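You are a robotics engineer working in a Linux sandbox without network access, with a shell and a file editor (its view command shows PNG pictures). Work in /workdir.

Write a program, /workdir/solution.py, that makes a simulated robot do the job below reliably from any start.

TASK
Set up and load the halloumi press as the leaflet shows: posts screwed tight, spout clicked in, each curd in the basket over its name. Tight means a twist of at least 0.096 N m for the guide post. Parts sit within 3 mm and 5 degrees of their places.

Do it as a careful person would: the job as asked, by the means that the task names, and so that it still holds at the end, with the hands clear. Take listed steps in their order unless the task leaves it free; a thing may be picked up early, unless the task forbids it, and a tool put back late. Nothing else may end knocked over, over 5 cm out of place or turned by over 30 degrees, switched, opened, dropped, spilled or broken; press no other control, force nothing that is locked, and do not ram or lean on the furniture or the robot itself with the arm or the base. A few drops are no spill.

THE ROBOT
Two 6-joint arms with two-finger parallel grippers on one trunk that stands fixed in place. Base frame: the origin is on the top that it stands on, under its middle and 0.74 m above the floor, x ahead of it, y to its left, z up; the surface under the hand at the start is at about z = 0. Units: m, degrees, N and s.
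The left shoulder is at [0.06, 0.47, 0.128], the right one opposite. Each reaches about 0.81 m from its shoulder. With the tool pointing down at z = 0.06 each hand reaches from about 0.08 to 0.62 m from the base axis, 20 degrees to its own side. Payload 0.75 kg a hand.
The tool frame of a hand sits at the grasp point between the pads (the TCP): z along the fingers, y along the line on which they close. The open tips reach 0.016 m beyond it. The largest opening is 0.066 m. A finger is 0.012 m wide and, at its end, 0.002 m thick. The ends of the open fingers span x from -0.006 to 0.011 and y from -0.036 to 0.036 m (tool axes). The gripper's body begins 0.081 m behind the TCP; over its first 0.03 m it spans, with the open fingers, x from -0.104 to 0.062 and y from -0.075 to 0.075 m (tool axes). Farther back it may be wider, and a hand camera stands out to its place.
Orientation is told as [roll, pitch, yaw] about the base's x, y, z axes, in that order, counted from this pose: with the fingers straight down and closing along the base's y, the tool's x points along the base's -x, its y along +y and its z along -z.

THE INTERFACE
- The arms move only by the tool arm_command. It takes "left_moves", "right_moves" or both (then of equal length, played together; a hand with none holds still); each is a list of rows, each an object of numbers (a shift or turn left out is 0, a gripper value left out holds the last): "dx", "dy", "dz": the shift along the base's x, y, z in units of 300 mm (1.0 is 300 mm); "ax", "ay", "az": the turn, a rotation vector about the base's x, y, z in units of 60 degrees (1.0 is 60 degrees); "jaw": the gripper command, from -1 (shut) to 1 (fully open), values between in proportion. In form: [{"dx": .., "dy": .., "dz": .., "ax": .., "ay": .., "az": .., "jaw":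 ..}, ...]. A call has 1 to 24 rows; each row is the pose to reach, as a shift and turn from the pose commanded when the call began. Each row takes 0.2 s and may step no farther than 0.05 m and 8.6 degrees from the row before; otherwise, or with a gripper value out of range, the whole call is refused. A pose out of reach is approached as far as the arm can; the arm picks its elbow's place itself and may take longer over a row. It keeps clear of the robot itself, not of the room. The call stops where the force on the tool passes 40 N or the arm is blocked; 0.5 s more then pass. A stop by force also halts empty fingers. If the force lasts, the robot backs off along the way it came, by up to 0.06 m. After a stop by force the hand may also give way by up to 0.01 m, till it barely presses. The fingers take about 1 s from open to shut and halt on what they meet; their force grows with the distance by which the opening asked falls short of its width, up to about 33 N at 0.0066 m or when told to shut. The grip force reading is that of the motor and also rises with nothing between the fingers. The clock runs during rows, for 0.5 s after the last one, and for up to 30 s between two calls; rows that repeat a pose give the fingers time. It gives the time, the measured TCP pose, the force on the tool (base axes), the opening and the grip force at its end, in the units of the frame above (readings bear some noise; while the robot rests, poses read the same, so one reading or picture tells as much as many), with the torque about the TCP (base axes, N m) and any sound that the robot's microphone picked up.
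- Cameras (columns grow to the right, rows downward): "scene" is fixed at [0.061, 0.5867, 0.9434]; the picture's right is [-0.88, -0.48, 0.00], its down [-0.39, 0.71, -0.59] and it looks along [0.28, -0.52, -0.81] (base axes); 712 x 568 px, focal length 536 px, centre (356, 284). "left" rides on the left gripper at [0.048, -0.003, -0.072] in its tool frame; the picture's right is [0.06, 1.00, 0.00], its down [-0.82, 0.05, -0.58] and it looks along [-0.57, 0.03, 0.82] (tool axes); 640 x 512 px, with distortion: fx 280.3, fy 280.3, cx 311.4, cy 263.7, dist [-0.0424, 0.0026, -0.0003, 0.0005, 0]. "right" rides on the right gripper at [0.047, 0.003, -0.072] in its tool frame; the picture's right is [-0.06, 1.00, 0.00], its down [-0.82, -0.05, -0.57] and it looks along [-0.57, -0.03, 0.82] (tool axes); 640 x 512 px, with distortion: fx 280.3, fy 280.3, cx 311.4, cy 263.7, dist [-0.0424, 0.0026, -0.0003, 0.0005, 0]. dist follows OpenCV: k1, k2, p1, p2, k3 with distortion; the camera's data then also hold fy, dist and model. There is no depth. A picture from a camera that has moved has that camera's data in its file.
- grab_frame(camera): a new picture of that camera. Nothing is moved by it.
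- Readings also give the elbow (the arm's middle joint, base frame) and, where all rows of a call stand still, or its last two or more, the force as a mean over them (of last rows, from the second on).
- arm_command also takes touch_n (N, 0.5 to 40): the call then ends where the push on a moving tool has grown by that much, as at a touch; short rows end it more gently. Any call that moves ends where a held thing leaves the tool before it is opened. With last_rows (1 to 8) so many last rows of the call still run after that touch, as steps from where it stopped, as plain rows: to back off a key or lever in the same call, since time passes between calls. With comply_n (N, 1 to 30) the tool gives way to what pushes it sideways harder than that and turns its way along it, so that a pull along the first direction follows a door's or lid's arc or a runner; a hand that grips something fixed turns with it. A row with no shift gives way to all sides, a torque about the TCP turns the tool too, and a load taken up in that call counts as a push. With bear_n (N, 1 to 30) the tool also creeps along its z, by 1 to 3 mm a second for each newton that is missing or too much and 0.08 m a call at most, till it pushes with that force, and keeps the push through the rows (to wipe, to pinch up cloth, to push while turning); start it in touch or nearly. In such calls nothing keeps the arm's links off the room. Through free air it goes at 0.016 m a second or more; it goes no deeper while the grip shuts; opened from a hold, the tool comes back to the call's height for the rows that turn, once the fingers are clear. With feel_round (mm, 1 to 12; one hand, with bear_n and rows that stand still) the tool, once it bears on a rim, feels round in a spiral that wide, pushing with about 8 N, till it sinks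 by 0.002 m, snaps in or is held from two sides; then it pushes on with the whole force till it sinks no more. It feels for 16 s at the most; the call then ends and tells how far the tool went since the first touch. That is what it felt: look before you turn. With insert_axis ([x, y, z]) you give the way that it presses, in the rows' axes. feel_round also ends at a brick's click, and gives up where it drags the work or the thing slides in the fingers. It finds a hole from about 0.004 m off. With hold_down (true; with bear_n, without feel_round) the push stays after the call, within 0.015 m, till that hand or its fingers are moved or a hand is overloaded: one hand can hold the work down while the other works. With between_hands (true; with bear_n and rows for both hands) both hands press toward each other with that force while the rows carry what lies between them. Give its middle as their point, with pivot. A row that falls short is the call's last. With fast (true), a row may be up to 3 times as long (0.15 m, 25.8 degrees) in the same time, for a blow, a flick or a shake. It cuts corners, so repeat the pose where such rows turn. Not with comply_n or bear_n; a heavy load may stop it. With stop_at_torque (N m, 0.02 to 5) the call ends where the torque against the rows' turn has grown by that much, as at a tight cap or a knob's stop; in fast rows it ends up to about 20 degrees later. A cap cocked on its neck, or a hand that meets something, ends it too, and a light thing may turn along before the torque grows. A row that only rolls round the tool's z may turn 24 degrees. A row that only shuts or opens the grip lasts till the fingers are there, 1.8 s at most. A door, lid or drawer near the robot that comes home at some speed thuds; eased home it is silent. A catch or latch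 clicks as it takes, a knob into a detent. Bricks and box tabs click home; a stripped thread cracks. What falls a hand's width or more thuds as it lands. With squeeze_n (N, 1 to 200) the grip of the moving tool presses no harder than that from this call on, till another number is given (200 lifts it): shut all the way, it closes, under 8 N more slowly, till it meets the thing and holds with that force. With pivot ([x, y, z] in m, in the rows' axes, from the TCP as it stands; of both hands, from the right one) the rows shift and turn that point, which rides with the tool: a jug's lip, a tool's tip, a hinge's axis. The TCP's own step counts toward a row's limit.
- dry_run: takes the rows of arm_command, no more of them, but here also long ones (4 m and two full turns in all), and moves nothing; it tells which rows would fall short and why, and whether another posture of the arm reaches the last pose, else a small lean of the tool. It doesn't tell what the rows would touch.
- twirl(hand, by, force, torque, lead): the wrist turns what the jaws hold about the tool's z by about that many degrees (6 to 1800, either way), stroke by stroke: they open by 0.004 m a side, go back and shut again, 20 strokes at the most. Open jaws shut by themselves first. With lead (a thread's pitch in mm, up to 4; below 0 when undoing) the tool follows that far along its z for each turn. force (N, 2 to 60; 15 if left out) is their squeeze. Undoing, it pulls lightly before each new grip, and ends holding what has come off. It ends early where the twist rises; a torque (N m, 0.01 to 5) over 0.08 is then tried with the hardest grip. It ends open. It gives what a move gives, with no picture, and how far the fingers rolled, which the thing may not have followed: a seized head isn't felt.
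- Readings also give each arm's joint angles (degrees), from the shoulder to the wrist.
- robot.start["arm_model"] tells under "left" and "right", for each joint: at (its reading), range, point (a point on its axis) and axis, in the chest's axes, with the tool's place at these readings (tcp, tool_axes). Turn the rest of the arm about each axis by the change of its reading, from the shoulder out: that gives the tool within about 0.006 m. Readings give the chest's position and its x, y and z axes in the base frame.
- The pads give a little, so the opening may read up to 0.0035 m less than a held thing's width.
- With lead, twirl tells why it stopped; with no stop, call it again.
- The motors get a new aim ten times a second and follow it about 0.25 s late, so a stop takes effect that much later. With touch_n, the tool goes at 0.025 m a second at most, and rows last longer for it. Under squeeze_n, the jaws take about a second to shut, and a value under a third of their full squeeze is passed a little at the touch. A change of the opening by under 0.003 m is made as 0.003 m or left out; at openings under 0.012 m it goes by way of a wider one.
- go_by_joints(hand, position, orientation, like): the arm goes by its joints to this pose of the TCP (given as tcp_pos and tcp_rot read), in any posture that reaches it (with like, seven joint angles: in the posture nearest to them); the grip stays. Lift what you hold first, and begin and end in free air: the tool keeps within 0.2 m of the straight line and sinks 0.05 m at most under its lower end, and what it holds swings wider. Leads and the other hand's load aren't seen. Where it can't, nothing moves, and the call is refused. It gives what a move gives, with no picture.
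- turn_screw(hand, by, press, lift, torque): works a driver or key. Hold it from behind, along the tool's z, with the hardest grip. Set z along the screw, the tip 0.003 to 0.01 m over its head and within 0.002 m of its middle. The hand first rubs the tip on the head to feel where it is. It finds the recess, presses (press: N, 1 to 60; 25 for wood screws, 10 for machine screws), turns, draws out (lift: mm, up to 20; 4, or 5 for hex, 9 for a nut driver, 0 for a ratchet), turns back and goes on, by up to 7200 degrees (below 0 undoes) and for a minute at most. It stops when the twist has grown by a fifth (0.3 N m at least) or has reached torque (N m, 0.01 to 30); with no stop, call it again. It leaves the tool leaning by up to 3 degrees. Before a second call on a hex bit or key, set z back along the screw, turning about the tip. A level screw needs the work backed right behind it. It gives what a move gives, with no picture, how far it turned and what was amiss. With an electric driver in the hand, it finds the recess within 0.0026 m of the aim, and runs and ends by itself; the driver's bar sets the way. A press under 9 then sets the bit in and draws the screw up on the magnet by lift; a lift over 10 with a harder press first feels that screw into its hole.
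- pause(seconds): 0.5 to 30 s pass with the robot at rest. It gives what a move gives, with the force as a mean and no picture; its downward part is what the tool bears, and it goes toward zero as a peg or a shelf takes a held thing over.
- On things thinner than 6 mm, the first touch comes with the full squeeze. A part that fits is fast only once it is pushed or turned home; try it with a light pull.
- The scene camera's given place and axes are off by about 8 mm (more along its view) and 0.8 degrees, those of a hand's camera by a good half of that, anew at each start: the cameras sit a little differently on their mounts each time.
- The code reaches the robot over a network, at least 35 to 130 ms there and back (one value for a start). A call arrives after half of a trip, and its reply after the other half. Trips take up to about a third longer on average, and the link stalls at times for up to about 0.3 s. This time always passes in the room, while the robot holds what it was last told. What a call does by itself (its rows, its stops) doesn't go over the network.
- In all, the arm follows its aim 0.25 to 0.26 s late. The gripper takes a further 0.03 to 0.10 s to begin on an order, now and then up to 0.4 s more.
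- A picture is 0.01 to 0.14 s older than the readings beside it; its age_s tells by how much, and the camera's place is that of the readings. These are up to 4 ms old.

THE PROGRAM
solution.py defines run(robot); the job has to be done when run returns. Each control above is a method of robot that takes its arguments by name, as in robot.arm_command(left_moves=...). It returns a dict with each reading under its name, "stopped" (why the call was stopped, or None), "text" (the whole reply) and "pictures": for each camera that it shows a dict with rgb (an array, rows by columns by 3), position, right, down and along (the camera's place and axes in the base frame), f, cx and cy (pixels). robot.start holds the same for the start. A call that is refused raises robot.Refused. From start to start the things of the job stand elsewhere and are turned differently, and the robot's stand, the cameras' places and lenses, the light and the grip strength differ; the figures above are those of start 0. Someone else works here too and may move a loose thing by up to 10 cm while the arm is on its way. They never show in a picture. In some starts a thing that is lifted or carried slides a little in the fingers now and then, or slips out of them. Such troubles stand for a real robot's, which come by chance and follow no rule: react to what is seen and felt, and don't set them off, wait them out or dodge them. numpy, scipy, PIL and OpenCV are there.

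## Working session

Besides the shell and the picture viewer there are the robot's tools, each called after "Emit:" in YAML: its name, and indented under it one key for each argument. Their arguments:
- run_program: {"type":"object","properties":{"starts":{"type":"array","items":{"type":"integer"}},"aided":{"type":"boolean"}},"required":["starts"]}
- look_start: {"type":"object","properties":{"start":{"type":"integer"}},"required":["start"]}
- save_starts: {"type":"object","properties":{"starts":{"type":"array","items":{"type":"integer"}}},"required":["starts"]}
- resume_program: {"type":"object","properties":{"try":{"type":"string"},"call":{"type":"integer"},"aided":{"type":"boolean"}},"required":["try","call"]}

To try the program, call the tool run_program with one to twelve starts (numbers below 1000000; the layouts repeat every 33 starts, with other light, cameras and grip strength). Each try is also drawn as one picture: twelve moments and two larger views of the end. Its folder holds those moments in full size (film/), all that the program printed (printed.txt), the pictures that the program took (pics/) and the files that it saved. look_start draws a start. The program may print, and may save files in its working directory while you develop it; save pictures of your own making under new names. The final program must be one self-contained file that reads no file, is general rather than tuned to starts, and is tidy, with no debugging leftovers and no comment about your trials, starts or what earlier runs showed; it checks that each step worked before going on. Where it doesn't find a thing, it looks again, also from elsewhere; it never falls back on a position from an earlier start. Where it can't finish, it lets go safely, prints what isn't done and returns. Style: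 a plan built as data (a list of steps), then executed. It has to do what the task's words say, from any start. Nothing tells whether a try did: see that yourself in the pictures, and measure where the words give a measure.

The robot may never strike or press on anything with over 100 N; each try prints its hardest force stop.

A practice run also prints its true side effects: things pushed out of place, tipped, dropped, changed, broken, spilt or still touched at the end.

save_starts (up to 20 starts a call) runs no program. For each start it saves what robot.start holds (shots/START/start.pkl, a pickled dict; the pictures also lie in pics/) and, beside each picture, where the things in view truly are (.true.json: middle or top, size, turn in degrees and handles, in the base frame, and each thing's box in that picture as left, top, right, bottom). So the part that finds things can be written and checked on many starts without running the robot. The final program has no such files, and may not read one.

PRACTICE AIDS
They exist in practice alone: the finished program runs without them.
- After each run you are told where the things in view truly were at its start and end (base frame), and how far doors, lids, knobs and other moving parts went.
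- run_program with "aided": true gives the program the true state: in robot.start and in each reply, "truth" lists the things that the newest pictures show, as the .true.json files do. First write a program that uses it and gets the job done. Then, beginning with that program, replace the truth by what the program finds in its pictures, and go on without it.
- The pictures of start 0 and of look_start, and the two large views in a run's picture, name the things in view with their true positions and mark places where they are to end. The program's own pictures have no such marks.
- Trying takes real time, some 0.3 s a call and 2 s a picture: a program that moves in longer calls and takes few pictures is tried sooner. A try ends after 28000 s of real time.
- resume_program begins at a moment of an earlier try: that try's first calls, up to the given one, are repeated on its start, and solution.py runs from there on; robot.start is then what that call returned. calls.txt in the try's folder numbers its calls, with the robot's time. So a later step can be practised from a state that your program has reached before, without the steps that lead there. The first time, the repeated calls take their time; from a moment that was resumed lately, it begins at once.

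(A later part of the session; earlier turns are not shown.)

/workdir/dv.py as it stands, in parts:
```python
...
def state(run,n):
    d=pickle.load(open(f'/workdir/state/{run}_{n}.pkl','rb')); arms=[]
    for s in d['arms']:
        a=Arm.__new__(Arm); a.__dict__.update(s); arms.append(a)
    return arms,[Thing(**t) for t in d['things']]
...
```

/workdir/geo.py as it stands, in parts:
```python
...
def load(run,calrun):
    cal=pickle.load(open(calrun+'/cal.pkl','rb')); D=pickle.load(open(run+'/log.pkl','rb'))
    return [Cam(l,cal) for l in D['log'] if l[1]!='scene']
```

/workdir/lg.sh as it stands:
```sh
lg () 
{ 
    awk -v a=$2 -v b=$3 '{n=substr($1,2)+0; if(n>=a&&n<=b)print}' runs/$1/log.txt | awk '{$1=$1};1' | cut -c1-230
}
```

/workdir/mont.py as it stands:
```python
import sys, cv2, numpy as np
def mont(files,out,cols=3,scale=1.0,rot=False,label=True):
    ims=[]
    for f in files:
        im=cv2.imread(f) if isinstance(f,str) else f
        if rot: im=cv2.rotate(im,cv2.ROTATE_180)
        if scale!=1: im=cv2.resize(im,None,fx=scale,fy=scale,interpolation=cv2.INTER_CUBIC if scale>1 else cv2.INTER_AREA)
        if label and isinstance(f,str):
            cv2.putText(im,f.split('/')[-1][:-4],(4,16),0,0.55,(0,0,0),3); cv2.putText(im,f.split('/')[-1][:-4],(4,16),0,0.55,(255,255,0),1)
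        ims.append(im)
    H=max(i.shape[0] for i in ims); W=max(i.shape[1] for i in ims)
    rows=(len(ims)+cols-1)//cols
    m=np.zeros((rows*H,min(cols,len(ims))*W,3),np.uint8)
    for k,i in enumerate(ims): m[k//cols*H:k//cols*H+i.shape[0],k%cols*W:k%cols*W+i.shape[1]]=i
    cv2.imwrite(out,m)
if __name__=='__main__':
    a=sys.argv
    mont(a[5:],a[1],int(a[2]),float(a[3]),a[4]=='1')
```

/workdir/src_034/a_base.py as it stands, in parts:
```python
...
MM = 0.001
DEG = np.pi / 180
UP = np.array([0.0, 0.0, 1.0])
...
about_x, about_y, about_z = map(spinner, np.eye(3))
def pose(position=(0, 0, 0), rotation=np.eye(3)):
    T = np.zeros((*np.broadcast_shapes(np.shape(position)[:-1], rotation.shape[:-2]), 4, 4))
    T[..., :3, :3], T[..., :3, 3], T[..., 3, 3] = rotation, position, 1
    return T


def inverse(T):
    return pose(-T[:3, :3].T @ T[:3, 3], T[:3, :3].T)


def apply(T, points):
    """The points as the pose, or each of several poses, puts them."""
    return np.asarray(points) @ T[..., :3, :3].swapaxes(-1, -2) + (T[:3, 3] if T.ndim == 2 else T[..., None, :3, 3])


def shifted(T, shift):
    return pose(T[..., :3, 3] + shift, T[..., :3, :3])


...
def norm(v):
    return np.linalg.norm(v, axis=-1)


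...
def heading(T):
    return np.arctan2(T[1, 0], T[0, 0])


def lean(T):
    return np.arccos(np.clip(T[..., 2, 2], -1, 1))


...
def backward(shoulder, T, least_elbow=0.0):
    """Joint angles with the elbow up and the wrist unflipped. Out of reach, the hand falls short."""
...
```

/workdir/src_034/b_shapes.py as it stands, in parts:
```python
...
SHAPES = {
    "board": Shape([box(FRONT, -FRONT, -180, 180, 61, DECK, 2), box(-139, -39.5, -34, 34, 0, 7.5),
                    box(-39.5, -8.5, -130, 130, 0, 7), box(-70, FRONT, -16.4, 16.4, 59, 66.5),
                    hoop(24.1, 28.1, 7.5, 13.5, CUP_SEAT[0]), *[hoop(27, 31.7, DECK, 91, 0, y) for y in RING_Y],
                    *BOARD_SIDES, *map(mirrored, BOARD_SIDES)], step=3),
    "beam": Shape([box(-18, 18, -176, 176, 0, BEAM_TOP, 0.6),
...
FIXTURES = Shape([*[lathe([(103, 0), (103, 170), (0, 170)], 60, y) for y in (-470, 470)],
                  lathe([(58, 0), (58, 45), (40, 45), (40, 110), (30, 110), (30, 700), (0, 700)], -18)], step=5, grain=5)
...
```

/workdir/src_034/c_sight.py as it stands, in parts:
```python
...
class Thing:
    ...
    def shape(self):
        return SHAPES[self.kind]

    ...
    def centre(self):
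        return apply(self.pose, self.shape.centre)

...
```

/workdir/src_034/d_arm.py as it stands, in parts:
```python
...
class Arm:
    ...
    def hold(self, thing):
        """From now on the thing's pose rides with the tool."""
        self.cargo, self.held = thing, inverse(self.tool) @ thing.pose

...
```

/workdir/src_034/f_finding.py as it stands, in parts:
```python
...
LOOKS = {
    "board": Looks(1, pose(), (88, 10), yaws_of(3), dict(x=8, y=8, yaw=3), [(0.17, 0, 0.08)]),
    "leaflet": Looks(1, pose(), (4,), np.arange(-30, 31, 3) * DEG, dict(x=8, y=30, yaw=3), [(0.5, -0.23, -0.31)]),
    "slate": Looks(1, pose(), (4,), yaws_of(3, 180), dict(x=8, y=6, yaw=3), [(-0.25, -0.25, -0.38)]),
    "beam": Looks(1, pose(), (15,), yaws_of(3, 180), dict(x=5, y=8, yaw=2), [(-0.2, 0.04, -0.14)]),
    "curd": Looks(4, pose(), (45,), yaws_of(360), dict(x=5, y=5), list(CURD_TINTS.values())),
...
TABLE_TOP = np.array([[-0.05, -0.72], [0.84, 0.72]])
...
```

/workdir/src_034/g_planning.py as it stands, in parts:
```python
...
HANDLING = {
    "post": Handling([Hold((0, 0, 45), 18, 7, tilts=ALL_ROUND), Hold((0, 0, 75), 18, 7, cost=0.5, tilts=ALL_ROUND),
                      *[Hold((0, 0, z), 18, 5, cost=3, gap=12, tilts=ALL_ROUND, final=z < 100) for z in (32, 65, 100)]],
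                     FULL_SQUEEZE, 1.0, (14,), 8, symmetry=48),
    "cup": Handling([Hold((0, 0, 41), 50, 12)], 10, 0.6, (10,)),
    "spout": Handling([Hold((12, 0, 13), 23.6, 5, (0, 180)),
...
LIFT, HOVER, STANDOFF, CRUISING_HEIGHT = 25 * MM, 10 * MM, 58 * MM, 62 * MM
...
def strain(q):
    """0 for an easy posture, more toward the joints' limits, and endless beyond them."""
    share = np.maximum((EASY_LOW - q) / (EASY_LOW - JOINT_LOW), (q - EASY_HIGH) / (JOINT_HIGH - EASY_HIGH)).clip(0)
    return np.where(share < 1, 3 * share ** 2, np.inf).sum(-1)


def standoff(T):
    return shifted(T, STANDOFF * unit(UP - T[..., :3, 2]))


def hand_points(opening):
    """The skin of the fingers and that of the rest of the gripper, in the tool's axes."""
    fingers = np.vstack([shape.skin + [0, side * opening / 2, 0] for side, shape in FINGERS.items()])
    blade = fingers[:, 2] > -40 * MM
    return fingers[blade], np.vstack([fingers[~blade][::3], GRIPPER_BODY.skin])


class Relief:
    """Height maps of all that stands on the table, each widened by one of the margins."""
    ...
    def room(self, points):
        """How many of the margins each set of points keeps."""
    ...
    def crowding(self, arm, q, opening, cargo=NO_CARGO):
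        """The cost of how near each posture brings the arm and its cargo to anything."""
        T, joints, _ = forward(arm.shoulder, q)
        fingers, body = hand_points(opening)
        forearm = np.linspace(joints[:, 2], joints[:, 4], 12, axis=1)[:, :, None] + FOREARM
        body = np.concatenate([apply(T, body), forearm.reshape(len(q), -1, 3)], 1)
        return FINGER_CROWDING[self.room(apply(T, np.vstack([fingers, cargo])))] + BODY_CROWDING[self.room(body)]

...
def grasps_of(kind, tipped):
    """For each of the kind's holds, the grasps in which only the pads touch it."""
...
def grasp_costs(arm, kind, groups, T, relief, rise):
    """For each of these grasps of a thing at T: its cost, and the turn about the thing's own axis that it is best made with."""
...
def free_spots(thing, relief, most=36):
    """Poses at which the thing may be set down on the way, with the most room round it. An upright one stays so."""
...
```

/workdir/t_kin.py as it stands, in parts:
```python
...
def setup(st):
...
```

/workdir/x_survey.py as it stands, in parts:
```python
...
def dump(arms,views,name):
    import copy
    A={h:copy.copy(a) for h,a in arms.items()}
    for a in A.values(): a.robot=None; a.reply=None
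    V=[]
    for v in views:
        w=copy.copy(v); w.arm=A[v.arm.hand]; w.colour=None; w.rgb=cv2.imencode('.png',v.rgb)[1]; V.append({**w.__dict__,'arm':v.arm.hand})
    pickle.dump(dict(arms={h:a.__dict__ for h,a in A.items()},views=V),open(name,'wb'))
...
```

```bash
cd /workdir && grep -h '!!' runs/03[2-4]_*/log.txt | sed 's/^\[[0-9]*\] *//' | sed 's/[0-9.-]\+/N/g' | sort | uniq -c | sort -rn | cut -c1-220 | head -20; cat t_pop.py; python3 t_pop.py 2>&1 | tail -40 | cut -c1-220
```

```text
     23 !! heard: snap
     16 !! heard: thud
      9 !! stopped in row N (right hand): the held thing left the tool; the commanded pose is now the measured one
      3 !! stopped in row N (left hand): the held thing left the tool; the commanded pose is now the measured one
      2 !! stopped in row N (left hand): the force on the tool passed its limit at N N (the readings are from after the stop); the commanded pose is now the measured one
      2 !! left hand out of reach, approached as far as the arm can: row N (row N: the arm would meet the robot's body; short by N m and N degrees)
      2 !! left hand out of reach, approached as far as the arm can: row N (row N: the arm is stretched; short by N m and N degrees)
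      1 !! heard: thud, thud
      1 !! heard: pop
from dv import *
import re
for r in sorted(glob.glob('runs/03[234]_start*')):
    try: f=open(r+'/drives.pkl','rb')
    except FileNotFoundError: continue
    D=[]
    while True:
        try: D.append(pickle.load(f))
        except EOFError: break
    log=open(r+'/log.txt').read()
    sn=[int(x) for x in re.findall(r'\[(\d+)\] +!! heard: snap',log)]
    for i,d in enumerate(D[:-1]):
        if d['caller']=='press' and D[i+1]['caller']!='press':
            j=i
            while D[j-1]['caller']=='press': j-=1
            sh=np.array([.06,.47 if d['hand']=='left' else -.47,.128]); P=lambda q:forward(sh,q)[0]
            a,b,c=P(D[j]['q0']),P(d['q1']),P(D[i+1]['q0'])
            print(r[5:],d['n'],d['hand'][0],'load',d['load'],'snap' if d['n'] in sn else 'NONE','press',twist_between(a,b)[:3]*1e3,'release',twist_between(b,c)[:3]*1e3,twist_between(b,c)[3:]/DEG,'elbow %.0f'%(d['q1'][2]/DEG),'tilt %.0f'%(lean(-b)/DEG))
032_start1 1165 l load -50 NONE press [ 0.19  0.68 -1.87] release [0. 0. 0.] [0. 0. 0.] elbow 68 tilt 17
032_start1 1224 l load -40 snap press [-0.23  0.48 -2.57] release [-0.83  1.39  1.  ] [0.18 0.12 0.16] elbow 67 tilt 17
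032_start13 498 l load -50 NONE press [-0.38 -0.03 -9.34] release [0. 0. 0.] [0. 0. 0.] elbow 66 tilt 16
032_start13 554 l load -30 snap press [-0.24  0.16 -1.75] release [-0.11  0.2   0.2 ] [0.01 0.01 0.2 ] elbow 65 tilt 15
032_start18 561 l load -40 snap press [-0.61 -0.39 -2.68] release [-0.1  0.6  0.6] [ 0.  -0.1 -0. ] elbow 64 tilt 8
032_start2 482 l load -25 snap press [ 0.09  0.2  -1.69] release [ 0.21 -0.2   0.29] [-0.08 -0.11  0.07] elbow 56 tilt 16
032_start24 498 r load -35 snap press [-0.19 -0.3  -1.8 ] release [0.68 0.91 0.69] [ 0.3  -0.16  0.23] elbow 51 tilt 24
032_start3 528 r load -35 snap press [-0.31 -0.1  -1.57] release [0.3 0.  0.4] [0.01 0.   0.3 ] elbow 68 tilt 1
032_start7 498 l load -30 snap press [-0.2  -0.22 -1.66] release [ 0.31 -0.08  0.37] [ 0.03 -0.2   0.1 ] elbow 69 tilt 9
033_start74 844 l load -50 NONE press [ 0.21  0.08 -2.55] release [0. 0. 0.] [0. 0. 0.] elbow 53 tilt 24
033_start74 916 l load -50 NONE press [-0.19 -0.11 -3.35] release [0. 0. 0.] [0. 0. 0.] elbow 55 tilt 24
033_start74 988 l load -50 NONE press [ 0.11  0.08 -1.59] release [0. 0. 0.] [0. 0. 0.] elbow 54 tilt 25
033_start74 1066 l load -50 NONE press [-0.1   0.16 -1.58] release [0. 0. 0.] [0. 0. 0.] elbow 55 tilt 25
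033_start74 1145 l load -50 NONE press [ 0.4  -0.49 -2.79] release [0. 0. 0.] [0. 0. 0.] elbow 53 tilt 24
033_start74 1207 l load -40 snap press [-0.08  0.41 -2.  ] release [-0.51 -0.71  0.38] [-0.37 -0.03 -0.07] elbow 55 tilt 24
033_start75 456 r load -30 snap press [-0.31 -0.09 -1.77] release [-0.75 -1.08 -0.87] [-0.38  0.21 -0.11] elbow 59 tilt 16
033_start76 480 r load -40 snap press [-0.09 -0.77 -1.97] release [ 0.31  0.79 -0.  ] [ 0.21 -0.2   0.22] elbow 62 tilt 8
033_start80 574 l load -50 NONE press [ 0.51  0.51 -0.92] release [0. 0. 0.] [0. 0. 0.] elbow 46 tilt 41
033_start80 670 l load -45 NONE press [0.42 0.58 0.02] release [-0.95 -0.48 -0.17] [ 0.47 -0.77  0.39] elbow 47 tilt 40
033_start80 768 r load -25 snap press [-0.58 -0.32 -1.24] release [ 0.1 -0.   0.3] [-0. -0. -0.] elbow 70 tilt 16
033_start81 467 l load -25 snap press [-0.    0.82 -1.7 ] release [-0.    1.12 -3.48] [0.33 0.1  0.03] elbow 40 tilt 33
034_start104 480 l load -30 snap press [ 0.4  -0.32 -1.49] release [ 0.27 -1.09  2.16] [-0.39 -0.18 -0.11] elbow 62 tilt 16
034_start107 569 l load -35 snap press [ 0.3  -0.21 -1.4 ] release [-0.11 -0.51  0.27] [-0.38 -0.03 -0.12] elbow 46 tilt 16
034_start111 558 l load -30 snap press [-0.5  -0.38 -1.69] release [-0.1   0.49  0.29] [-0.09 -0.01  0.05] elbow 60 tilt 24
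034_start112 507 l load -30 snap press [-0.24  0.46 -1.45] release [ 0.54 -0.46  0.27] [-0.11 -0.19 -0.02] elbow 67 tilt 16
034_start113 537 l load -45 NONE press [ 0.07  0.38 -0.12] release [-0.16  0.33  0.2 ] [-0.03  0.49  0.1 ] elbow 44 tilt 41
034_start113 599 r load -25 snap press [-0.27 -0.51 -1.53] release [-0.09 -0.3   0.11] [-0.1  -0.01  0.07] elbow 69 tilt 16
034_start82 452 r load -35 snap press [ 0.21 -0.27 -1.6 ] release [-0.37 -0.44  0.24] [-0.11  0.19 -0.12] elbow 66 tilt 7
034_start86 556 l load -25 snap press [ 0.07  0.39 -1.5 ] release [-0.03 -0.26  2.32] [-0.33  0.19  0.16] elbow 43 tilt 32
034_start87 522 r load -25 snap press [-0.16 -0.09 -1.55] release [-0.57 -1.84  0.55] [-0.35  0.23 -0.15] elbow 61 tilt 24
034_start91 496 l load -30 snap press [-0.21  0.51 -1.29] release [ 0.21 -0.2   0.2 ] [-0.1  -0.   -0.03] elbow 61 tilt 16
034_start94 745 l load -25 snap press [-0.49  0.11 -1.57] release [ 1.09 -0.    0.5 ] [-0.1 -0.2  0.1] elbow 54 tilt 0
034_start98 535 r load -30 snap press [-0.36 -0.16 -1.7 ] release [0.21 0.08 1.4 ] [-0.   -0.   -0.03] elbow 61 tilt 12
```

```bash
cd /workdir && . ./lg.sh && n=$(grep -n 'pop' runs/034_start104/log.txt | head -1 | cut -d: -f1) && sed -n "$((n-14)),$((n+14))p" runs/034_start104/log.txt | awk '{$1=$1};1' | cut -c1-200; cat t_creep.py
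```

```text
[451] grip w 23.0 f 30.7 F [0.2 0.7 0.2] M [0.01, 0.06, -0.14]
[453] fit_in_hand spout found 0.84 moved [ 0.3 0.6 -0.5 0.5 -0.1 0.3]
[457] fit_in_hand spout found 0.81 moved [-0.7 -0. 0.6 -0.1 0. 0. ]
[457] aim board found 0.92 moved [-0.9 0.2 -1.4 -0. -0. -0. ]
[458] settle [ -2. -1.6 -10.6] -> [ 0. 0.4 0.5 0.2 0.2 -0. ] in 1
[464] lower to 10: 7.3 lateral [ 0.2 0.7 0.5 0.3 0.4 -1. 0.5 0. 0.3 0.2 1. -0.4] z [-0.5 0.3 2.1 -0.2 -1.4 0.2] rot [-1. -0.1 -0.3] w 23.0 f 30.7 F [-0.1 0.2 -1.5] M [0.11, -0.01, 0.03]
[469] settle [ 0.7 -0.4 2.2] -> [-0.7 0.4 0.1 -0.5 0.4 -0.2] in 5 trace [ 0.7 -0.9 0.6 -0.3 1.4 -1.5 -0.1 0.3 1.1 1.2 -1.5 0.3 -0.7 0.4 0.1]
[475] lower to 0: 0.1 lateral [ 2.1 0.7 1.3 0.5 0.4 -0.5 1. -0.6 0.7 -0.1 0.9 -0.7] z [ 0.3 0.2 1.1 0.9 0.3 -0.1] rot [-0.9 -0.1 -0.3] w 23.0 f 30.9 F [-3.5 7.3 -2. ] M [-0.06, -0.03, -0.12]
[476] press -10 [ 0.1 -0.2 0.3 0. 0.1 -0.1] w 23.0 f 31.5 F [-2.9 6.8 1.6] M [-0.18, -0.13, -0.06]
[477] press -15 [-0.1 -0.1 0.4 0. 0.2 -0.2] w 23.0 f 31.7 F [ 1.7 -1. 8.1] M [-0.02, -0.15, -0.03]
[478] press -20 [-0.2 0.2 0.5 -0.2 0.1 -0.1] w 23.0 f 30.7 F [ 3.6 -5.7 14.1] M [0.15, -0.08, -0.04]
[479] press -25 [-0.1 -0.1 0.7 0. 0.2 -0.2] w 23.0 f 30.8 F [ 1.1 -2.1 15.2] M [0.11, -0.08, -0.05]
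[480] !! heard: snap
[480] press -30 [-0.4 0.3 1.5 0. 0. -0.3] w 22.8 f 31.1 F [ 4.1 -4.2 20.1] M [-0.2, 0.11, -0.13]
[481] !! heard: pop
[495] measure board found 0.90 moved [-0.1 -0.1 -0.7 0. -0.2 -0. ]
[495] measure board found 0.89 moved [-0.3 -0.1 -0.4 -0. -0.1 -0.1]
[495] measure board found 0.91 moved [-0.1 -0. -0.1 0. -0.1 0.1]
[495] measure spout found 0.84 moved [-0.5 -0.5 0.6 -0.2 -5.3 1.7]
[495] merit 0.93
[495] PLACE spout [ 0.5 0.5 0.6 -0.3 5.3 1.7] misfit 1.07 board [441.6 4.5] -4.69
[517] measure board found 0.82 moved [-0.7 0.4 0.1 -0. -0.1 0.1]
[517] measure board found 0.83 moved [-0.1 0.4 -0.9 -0.1 -0.1 -0. ]
[517] measure board found 0.86 moved [ 0.3 -0.1 -0.1 -0. -0.1 -0.1]
[517] measure board found 0.90 moved [-0.4 -0. -0.7 0. -0. 0. ]
[517] measure board found 0.92 moved [-0. 0.2 -0.3 0. -0. -0.1]
[517] measure spout found 0.84 moved [-0.4 -0.4 0.6 -0.2 -5.7 1.4]
[517] merit 0.95
[517] PLACE spout [ 0.4 0.4 0.6 -0.3 5.7 1.4] misfit 1.15 board [441. 5.] -4.62
import pickle,numpy as np,glob
np.set_printoptions(precision=2,suppress=True,linewidth=200)
D_=180/np.pi; R=[]
for r in sorted(glob.glob('runs/034_start*')):
    f=open(r+'/drives.pkl','rb'); D=[]
    while True:
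        try: D.append(pickle.load(f))
        except EOFError: break
    for a,b in zip(D,D[1:]):
        if a['caller']==b['caller']=='inch' and b['n']==a['n']+1:
            for j in (0,2):
                if abs(a['T'][-1][j]-a['q0'][j])<1e-6 and abs(b['T'][-1][j]-b['q0'][j])<1e-6:
                    R.append((j,a['free'],a['q0'][2]*D_,(a['q1']-a['q0'])[j]*D_,(b['q1']-b['q0'])[j]*D_))
R=np.array(R)
for j in (0,2):
  for lo,hi in((29,48),(48,60),(60,80),(80,170)):
    for free in (1,0):
        X=R[(R[:,0]==j)&(R[:,1]==free)&(R[:,2]>lo)&(R[:,2]<=hi)]
        if len(X)<10: continue
        big=np.abs(X[:,3])>2*np.median(np.abs(X[:,3]))/0.675
        print('joint',j,'elbow',lo,hi,'free',free,'n',len(X),'mean %.3f sd %.3f corr %.2f'%(X[:,3].mean(),X[:,3].std(),np.corrcoef(X[:,3],X[:,4])[0,1]),'big',big.sum(),'next/this %.2f'%np.mean(X[big,4]/X[big,3]) if big.any() else '')
```

```bash
cd /workdir && cat > t_far.py <<'EOF'
import t_kin
from t_kin import *
s=setup(5); arm=s.arms[0]; rel=Relief([])
for kind in HANDLING:
    G=grasps_of(kind,False); grasps=[g for gr in G for g in gr]; out=[]
    for r in np.arange(.68,.82,.005):
        T=pose(arm.shoulder*[1,1,0]+about_z(-.4)@[r,0,0],about_z(-.4))@(pose(-apply(LOOKS[kind].rest,SHAPES[kind].centre)*[1,1,0])@LOOKS[kind].rest)
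        c,sp=grasp_costs(arm,kind,G,T,rel,LIFT)
        if np.isfinite(c.min()):
            g=grasps[c.argmin()]; tool=T@sp[c.argmin()]@g.tool; out=[r,c.min(),lean(-tool)/DEG,backward(arm.shoulder,tool)/DEG,g.hold.point]
    print(kind,'%.3f cost %.1f tilt %.0f'%tuple(out[:3]) if out else None,*out[3:])
R=[]
for st in range(33):
    for k,T in pickle.load(open(f'v/things{st}.pkl','rb')):
        if k in HANDLING:
            c=Thing(k,T).centre; R.append((min(np.hypot(c[0]-.06,c[1]-y) for y in(.47,-.47)),k,np.round(c[:2],2)))
R.sort(key=lambda r:-r[0]); print(*['%.3f %s %s;'%r for r in R[:14]]); d=np.array([r[0] for r in R])
rng=np.random.default_rng(0); x=d[:,None]+rng.uniform(.05,.1,(len(d),200))*np.cos(rng.uniform(0,7,(len(d),200)))
print([(l,round((x>l).mean(),4)) for l in(.72,.73,.74,.75,.76,.77,.78)])
EOF
python3 t_far.py; python3 -c "
import pickle;s=pickle.load(open('/workdir/shots/0/start.pkl','rb'));print(s['arm_model']['left']['range'])"
```

```text
post 0.780 cost 9.9 tilt 56 [-22.92  65.31  37.23   0.    21.37  -0.  ] (0, 0, 45)
cup 0.760 cost 7.4 tilt 56 [-22.92  64.04  34.96   0.    25.    -0.  ] (0, 0, 41)
spout 0.775 cost 9.5 tilt 56 [-22.92  64.5   38.73   0.    20.78  -0.  ] (12, 0, 13)
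basket 0.760 cost 7.9 tilt 56 [-22.92  64.73  35.32   0.    23.95  -0.  ] (0, 0, 32)
curd 0.765 cost 7.0 tilt 56 [-22.92  63.29  35.41  -0.    25.3    0.  ] (0, 0, 42.5)
follower 0.760 cost 7.8 tilt 56 [-22.92  64.27  37.67   0.    22.06  -0.  ] (0, 0, 23)
beam 0.755 cost 9.1 tilt 56 [-16.52  64.51  34.82 -12.45  25.36  14.87] (0, 66, 38)
weight 0.760 cost 8.9 tilt 56 [-22.92  65.57  35.58   0.    22.85  -0.  ] (0, 0, 22)
0.713 basket [0.74 0.25]; 0.694 weight [ 0.72 -0.27]; 0.691 basket [0.68 0.17]; 0.685 curd [ 0.72 -0.29]; 0.684 basket [0.72 0.29]; 0.681 basket [0.71 0.26]; 0.678 post [ 0.73 -0.35]; 0.676 post [ 0.7  -0.26]; 0.673 post [0.57 0.03]; 0.671 weight [ 0.72 -0.36]; 0.664 curd [ 0.72 -0.36]; 0.663 follower [0.7  0.31]; 0.662 curd [ 0.72 -0.4 ]; 0.660 curd [ 0.72 -0.46];
[(0.72, np.float64(0.0103)), (0.73, np.float64(0.0076)), (0.74, np.float64(0.005)), (0.75, np.float64(0.0031)), (0.76, np.float64(0.002)), (0.77, np.float64(0.0009)), (0.78, np.float64(0.0004))]
[[-175.0, 175.0], [-104.0, 70.0], [0.0, 0.0], [2.0, 178.0], [-175.0, 175.0], [-105.0, 126.0], [-175.0, 175.0]]
```

```bash
cd /workdir && . ./lg.sh && lg 034_start82 590 700 | head -40; ls state | grep 034_start82; sed -n 1,60p dv.py
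```

```text
[592] measure board found 0.84 moved [ 0.6 -0.6 -1.1 0.1 0. -0.1]
[592] measure board found 0.87 moved [ 0.3 -0.4 -0.6 0.1 0.1 -0.1]
[592] measure board found 0.89 moved [-0.5 0.1 -0.1 0.1 0. -0.2]
[592] measure basket found 0.97 moved [ 0.1 1.1 -0.6 -0.1 0.1 -0. ]
[592] merit 1.11
[592] PLACE basket [ 0.2 1.1 -0.6 -0.1 0.1 -0. ] misfit 0.38 board [450.4 -49.1] 3.85
[592] === STEP 7 basket
[592] SAVED
[592] basket [708.9 260.9 17.9] left tilt 40/40 pinch [ 0. 0. 32.] cost 11.8 -> [ 120. -110. 0.]
[599] sight basket found 0.96 moved [-4.3 0.1 2.3 0. -0. -0. ]
[599] merit 1.00
[602] settle [-1.8 0.5 -2.2] -> [ 0.4 0.2 0.9 0.1 -0.1 0.1] in 2
[603] sight basket found 0.36 moved [-3.1 -3.6 3.5 0. -0. -0. ]
[603] merit 0.33
[603] TROUBLE step 7 the basket isn't where it was
[603] -- free_hands
[606] -- locate_board
[619] locate_board board found 0.86 moved [-0.2 -0.5 -0.3 0.1 -0. 0. ]
[619] locate_board board found 0.87 moved [-0. -0.2 -0. 0.1 -0. 0. ]
[619] -- find_again basket
[644] stray basket reach 0.20 merit 0.96 [766.4 215.1 20.3] lean 1
[662] stray basket reach 0.07 merit 1.02 [766.2 215.3 20.3] lean 0
[662] -- make_room basket
[662] FAILED make_room no hand can bring the basket to its place
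[662] TROUBLE step 7 no hand can bring the basket to its place
[662] -- free_hands
[662] -- locate_board
[675] locate_board board found 0.87 moved [-0.1 -0.2 -0.1 0.1 -0. -0. ]
[675] locate_board board found 0.87 moved [-0. -0.2 -0. 0.1 -0. -0. ]
[675] -- make_room basket
[675] FAILED make_room no hand can bring the basket to its place
[675] TROUBLE step 7 no hand can bring the basket to its place
[675] -- free_hands
[675] -- locate_board
[685] locate_board board found 0.87 moved [ 0.1 -0.1 -0.1 0.1 0. 0.1]
[685] locate_board board found 0.87 moved [ 0. -0.2 -0. 0.1 0. 0. ]
[685] -- make_room basket
[685] FAILED make_room no hand can bring the basket to its place
[685] TROUBLE step 7 no hand can bring the basket to its place
[685] -- free_hands
034_start82_222.pkl
034_start82_368.pkl
034_start82_413.pkl
034_start82_460.pkl
034_start82_508.pkl
034_start82_550.pkl
034_start82_592.pkl
034_start82_69.pkl
import pickle, types, json, glob, time
from core import *
import core
np.set_printoptions(precision=2,suppress=True,linewidth=170)
def unpack(D):
    arms={}
    for h,d in D['arms'].items():
        a=Arm.__new__(Arm); a.__dict__.update(d); arms[h]=a
    views=[]
    for d in D['views']:
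        v=View.__new__(View); v.__dict__.update(d); v.arm=arms[d['arm']]; v.rgb=cv2.imdecode(d['rgb'],1)
        v.colour=cv2.GaussianBlur(v.rgb.astype(np.float32),(0,0),0.6)@OPPONENT.T; v.locate(); views.append(v)
    return arms,views
def load(s):
    f=sorted(glob.glob(f'/workdir/runs/*_start{s}/survey.pkl'))[-1]
    return unpack(pickle.load(open(f,'rb')))
def truth(s):
    out={}
    for f in glob.glob(f'/workdir/shots/{s%33}/pics/*.true.json'):
        d=json.load(open(f))
        for t in (d if isinstance(d,list) else d.get('things',d)):
            p=t['centre']; out[(t['name'],tuple(np.round(p,2)))]=t
    return list(out.values())
def overlay(v,items,scale=3,half=None,others=(),flip=True,centre=None):
    P=[v.project(apply(T,s.points[v.outline(s,T,others)])) for s,T in items]
    A=np.vstack(P) if sum(map(len,P)) else np.array([[320,256.]])
    if half is None: x0,y0,w,h=0,0,640,512
    else:
        c=(A.min(0)+A.max(0))/2 if centre is None else centre; x0=int(np.clip(c[0]-half,0,640-2*half)); y0=int(np.clip(c[1]-half,0,512-2*half)); w=h=2*half
    im=cv2.resize(v.rgb[y0:y0+h,x0:x0+w,::-1],None,fx=scale,fy=scale,interpolation=cv2.INTER_CUBIC)
    for p in P:
        for u in (p-[x0,y0]+.5)*scale-.5: cv2.circle(im,(int(round(u[0]*8)),int(round(u[1]*8))),7 if scale>1.4 else 3,(255,255,0),-1,cv2.LINE_AA,3)
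    return cv2.rotate(im,cv2.ROTATE_180) if flip else im
from mont import mont
def state(run,n):
    d=pickle.load(open(f'/workdir/state/{run}_{n}.pkl','rb')); arms=[]
    for s in d['arms']:
        a=Arm.__new__(Arm); a.__dict__.update(s); arms.append(a)
    return arms,[Thing(**t) for t in d['things']]
def pic_view(arms,f,opening=0.066):
    j=json.load(open(f.replace('.png','.json'))); a=arms[0 if 'left' in f.split('/')[-1] else 1]
    j['rgb']=np.ascontiguousarray(cv2.imread(f)[:,:,::-1]); a.opening=opening
    return View(a,j,camera_pose(j))
```

```bash
cd /workdir && cat > t_82.py <<'EOF'
from dv import *
arms,things=state('034_start82',592)
for a in arms: a.cargo=None
t=min([t for t in things if t.kind=='basket'],key=lambda t:norm(t.centre[:2]-[.709,.261]))
t.pose=pose((.7662,.2153,.0024)); arm=arms[0]; print(arm.shoulder,norm((t.centre-arm.shoulder)[:2]),arm.shunned)
print([(o.kind,np.round(o.centre,3)) for o in things if norm(o.centre-t.centre)<.25 and o is not t], TABLE_TOP)
G=grasps_of('basket',False); grasps=[g for gr in G for g in gr]
for name,rel in(('free',Relief([])),('real',Relief([o for o in things if o is not t]))):
    c,sp=grasp_costs(arm,'basket',G,t.pose,rel,LIFT); print(name,c)
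for g in grasps[-2:]:
    T=t.pose@pose(rotation=about_z(np.arctan2(*(t.centre-arm.shoulder)[1::-1])))@g.tool
    q=backward(arm.shoulder,np.stack([T,shifted(T,LIFT*UP),standoff(T)])); print(q/DEG,strain(q)); print(rel.crowding(arm,q,.066),rel.room(apply(T,hand_points(.066)[0])[None]),rel.room(apply(T,hand_points(.066)[1])[None]),apply(T,hand_points(.066)[1])[:,2].min())
spots=free_spots(t,rel)
for sp in spots[:12]:
    print(np.round(sp[:2,3],2),grasp_costs(arm,'basket',G,sp,rel,LIFT)[0][-3:])
EOF
python3 t_82.py
```

```text
[0.06 0.47 0.13] 0.7507266679691084 []
[] [[-0.05 -0.72]
 [ 0.84  0.72]]
free [inf inf inf inf inf inf inf inf inf inf inf  6.]
real [inf inf inf inf inf inf inf inf inf inf inf inf]
[[-19.83  68.35  23.5   -0.    40.15   0.  ]
 [-19.83  68.7   18.02  -0.    45.28  -0.  ]
 [-19.83  54.3   41.07  -0.    36.63   0.  ]] [ inf  inf 1.28]
[inf inf inf] [0] [0] 0.03854682340687515
[[-19.83  60.95  42.59  -0.    20.46   0.  ]
 [-19.83  59.04  41.5   -0.    23.46   0.  ]
 [-19.83  49.06  55.8   -0.    19.13   0.  ]] [4.28 3.26 2.8 ]
[inf inf inf] [0] [0] 0.025074060596435563
[ 0.16 -0.  ] [1.53 2.21 2.96]
[0.1  0.01] [1.   1.44 2.26]
[0.16 0.06] [1.   1.74 2.32]
[ 0.16 -0.06] [2.   2.74 3.26]
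[ 0.1  -0.05] [1.   1.44 1.98]
[0.33 0.04] [2.3  5.54 6.06]
[ 0.12 -0.11] [1.   1.44 2.08]
[ 0.06 -0.09] [1.17 1.54 2.08]
[0.16 0.16] [1.   1.46 2.27]
[0.55 0.03] [inf inf inf]
[0.22 0.19] [1.   1.44 2.19]
[ 0.18 -0.12] [1.1  2.84 5.12]
```

```bash
cd /workdir && cat >> t_82.py <<'EOF'
T=t.pose@pose(rotation=about_z(np.arctan2(*(t.centre-arm.shoulder)[1::-1])))@grasps[-1].tool
for o in things:
    if o is not t:
        r=Relief([o]); x=[r.room(apply(T,p)[None])[0] for p in hand_points(.066)]
        if min(x)<5: print(o.kind,o.centre,x)
EOF
python3 t_82.py | tail -3; ls runs/034_start82/ov | grep -E '^06(44|62)'
```

```text
[0.22 0.19] [1.   1.44 2.19]
[ 0.18 -0.12] [1.1  2.84 5.12]
leaflet [ 0.69 -0.03  0.13] [np.int64(0), np.int64(0)]
0644_basket_stray_627.jpg
0662_basket_stray_650.jpg
```

```bash
cd /workdir && cat >> t_82.py <<'EOF'
L=[o for o in things if o.kind=='leaflet'][0]; print(L.pose[:3,3],heading(L.pose)/DEG,apply(L.pose,np.array([(0,210,4),(0,-210,4),(160,210,4),(160,-210,4)])*MM), apply(inverse(L.pose),t.centre))
EOF
python3 t_82.py | tail -5; python3 mont.py /tmp/a.jpg 2 1 0 runs/034_start82/ov/0644_basket_stray_627.jpg runs/034_start82/ov/0662_basket_stray_650.jpg
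```

```text
leaflet [ 0.69 -0.03  0.13] [np.int64(0), np.int64(0)]
[ 0.61 -0.03  0.  ] -0.6553670025319741 [[ 0.62  0.18  0.  ]
 [ 0.61 -0.24  0.  ]
 [ 0.78  0.18  0.  ]
 [ 0.77 -0.24  0.  ]] [0.15 0.25 0.02]
```

View /tmp/a.jpg

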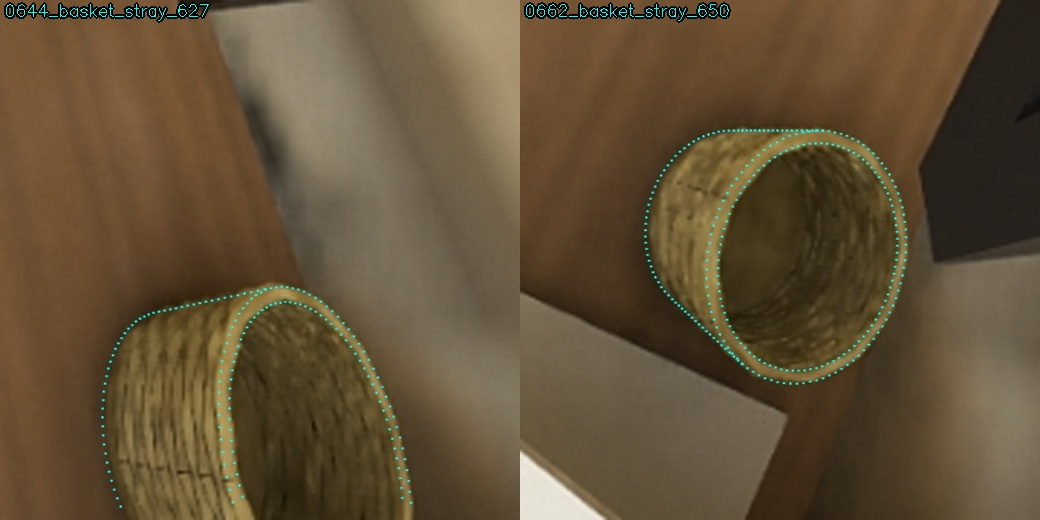

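```bash
cd /workdir && cat > t_mc.py <<'EOF'
from dv import *
import sys
from collections import Counter
arms,_=state('034_start82',592)
for a in arms: a.cargo=None; a.shunned=[]
rng=np.random.default_rng(1); N=0; bad=[]
for st in range(33):
    things=[Thing(k,T) for k,T in pickle.load(open(f'v/things{st}.pkl','rb'))]
    rel=Relief([t for t in things if t.kind not in HANDLING])
    for t in things:
        if t.kind not in HANDLING: continue
        others=cKDTree(np.vstack([FIXTURES.skin[::5,:2]]+[apply(o.pose,o.shape.skin[::5])[:,:2] for o in things if o is not t]))
        for trial in range(int(sys.argv[1])):
            for _ in range(30):
                a=rng.uniform(0,7); T=shifted(t.pose,rng.uniform(.04,.1)*np.array([np.cos(a),np.sin(a),0])); P=apply(T,t.shape.skin[::5])[:,:2]
                if others.query(P)[0].min()>.006 and (P>TABLE_TOP[0]).all() and (P<TABLE_TOP[1]).all() and rel.room(apply(T,t.shape.skin[::5])[None]*[1,1,0]+4*MM*UP)[0]>=1: break
            else: continue
            N+=1; G=grasps_of(t.kind,Thing(t.kind,T).tipped); c=Thing(t.kind,T).centre
            order=arms if c[1]>0 else arms[::-1]
            if not any(np.isfinite(grasp_costs(a,t.kind,G,T,rel,LIFT)[0].min()) for a in order):
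                near=min([o for o in things if o.kind not in HANDLING],key=lambda o:cKDTree(apply(o.pose,o.shape.skin)[:,:2]).query(P)[0].min())
                bad.append((st,t.kind,T)); print(st,t.kind,np.round(c[:2],3),'r %.3f'%norm((c-order[0].shoulder)[:2]),near.kind,'gap %.0f'%(1e3*cKDTree(apply(near.pose,near.shape.skin)[:,:2]).query(P)[0].min()),np.round(apply(inverse(near.pose),c)[:2]*1e3),flush=True)
print(len(bad),'of',N); pickle.dump(bad,open('mc_bad.pkl','wb'))
EOF
time python3 t_mc.py 3
```

```text
1 weight [ 0.8  -0.23] r 0.779 leaflet gap 61 [ 198. -285.]
7 spout [0.39 0.26] r 0.393 board gap 7 [-22. 198.]
11 post [0.58 0.12] r 0.623 leaflet gap 16 [-37. -48.]
12 post [ 0.69 -0.19] r 0.693 leaflet gap 7 [  95. -242.]
17 post [ 0.73 -0.2 ] r 0.720 leaflet gap 20 [ 118. -272.]
17 post [ 0.73 -0.2 ] r 0.724 leaflet gap 16 [ 120. -268.]
21 basket [0.8  0.27] r 0.764 leaflet gap 70 [193. 302.]
26 post [ 0.56 -0.04] r 0.656 leaflet gap 16 [-39. -85.]
26 post [ 0.56 -0.04] r 0.666 leaflet gap 6 [-29. -81.]
31 post [ 0.57 -0.09] r 0.636 leaflet gap 19 [-33. -88.]
31 post [ 0.56 -0.07] r 0.633 board gap 23 [ 96. -71.]
11 of 1872
real	0m48.041s
user	0m43.683s
sys	0m0.185s
```

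```bash
cd /workdir && cat > t_mc2.py <<'EOF'
from dv import *
import sys
arms,th82=state('034_start82',592)
for a in arms: a.cargo=None; a.shunned=[]
bad=pickle.load(open('mc_bad.pkl','rb'))+[(-1,'basket',pose((.7662,.2153,.0024)))]
def test(label):
    out=[]
    for st,kind,T in bad:
        things=[Thing(k,T) for k,T in pickle.load(open(f'v/things{st}.pkl','rb'))] if st>=0 else th82
        rel=Relief([t for t in things if t.kind not in HANDLING])
        out.append(min(grasp_costs(a,kind,grasps_of(kind,Thing(kind,T).tipped),T,rel,LIFT)[0].min() for a in arms))
    print(label,np.array(out))
test('now')
for h in HANDLING.values():
    if h.symmetry>2: h.symmetry=96
test('fine')
for k in('basket','weight','cup','curd','follower'):
    h=HANDLING[k].holds[0]; HANDLING[k].holds.append(replace(h,depth=5,tilts=range(44,69,4),final=False,cost=2))
grasps_of.cache_clear(); test('shallow')
L=SHAPES['leaflet']; L.skin=L.skin[(L.skin[:,2]<.006)|(L.skin[:,0]<.1)]; test('overhang')
EOF
time python3 t_mc2.py
```

```text
now [inf inf inf inf inf inf inf inf inf inf inf inf]
fine [  inf   inf  7.99 15.25   inf   inf   inf   inf   inf   inf   inf   inf]
shallow [  inf   inf  7.99 15.25   inf   inf  8.21   inf   inf   inf   inf  8.32]
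overhang [  inf   inf  7.99 15.25   inf   inf  8.21   inf   inf   inf   inf  7.62]
real	0m9.985s
user	0m8.560s
sys	0m0.138s
```

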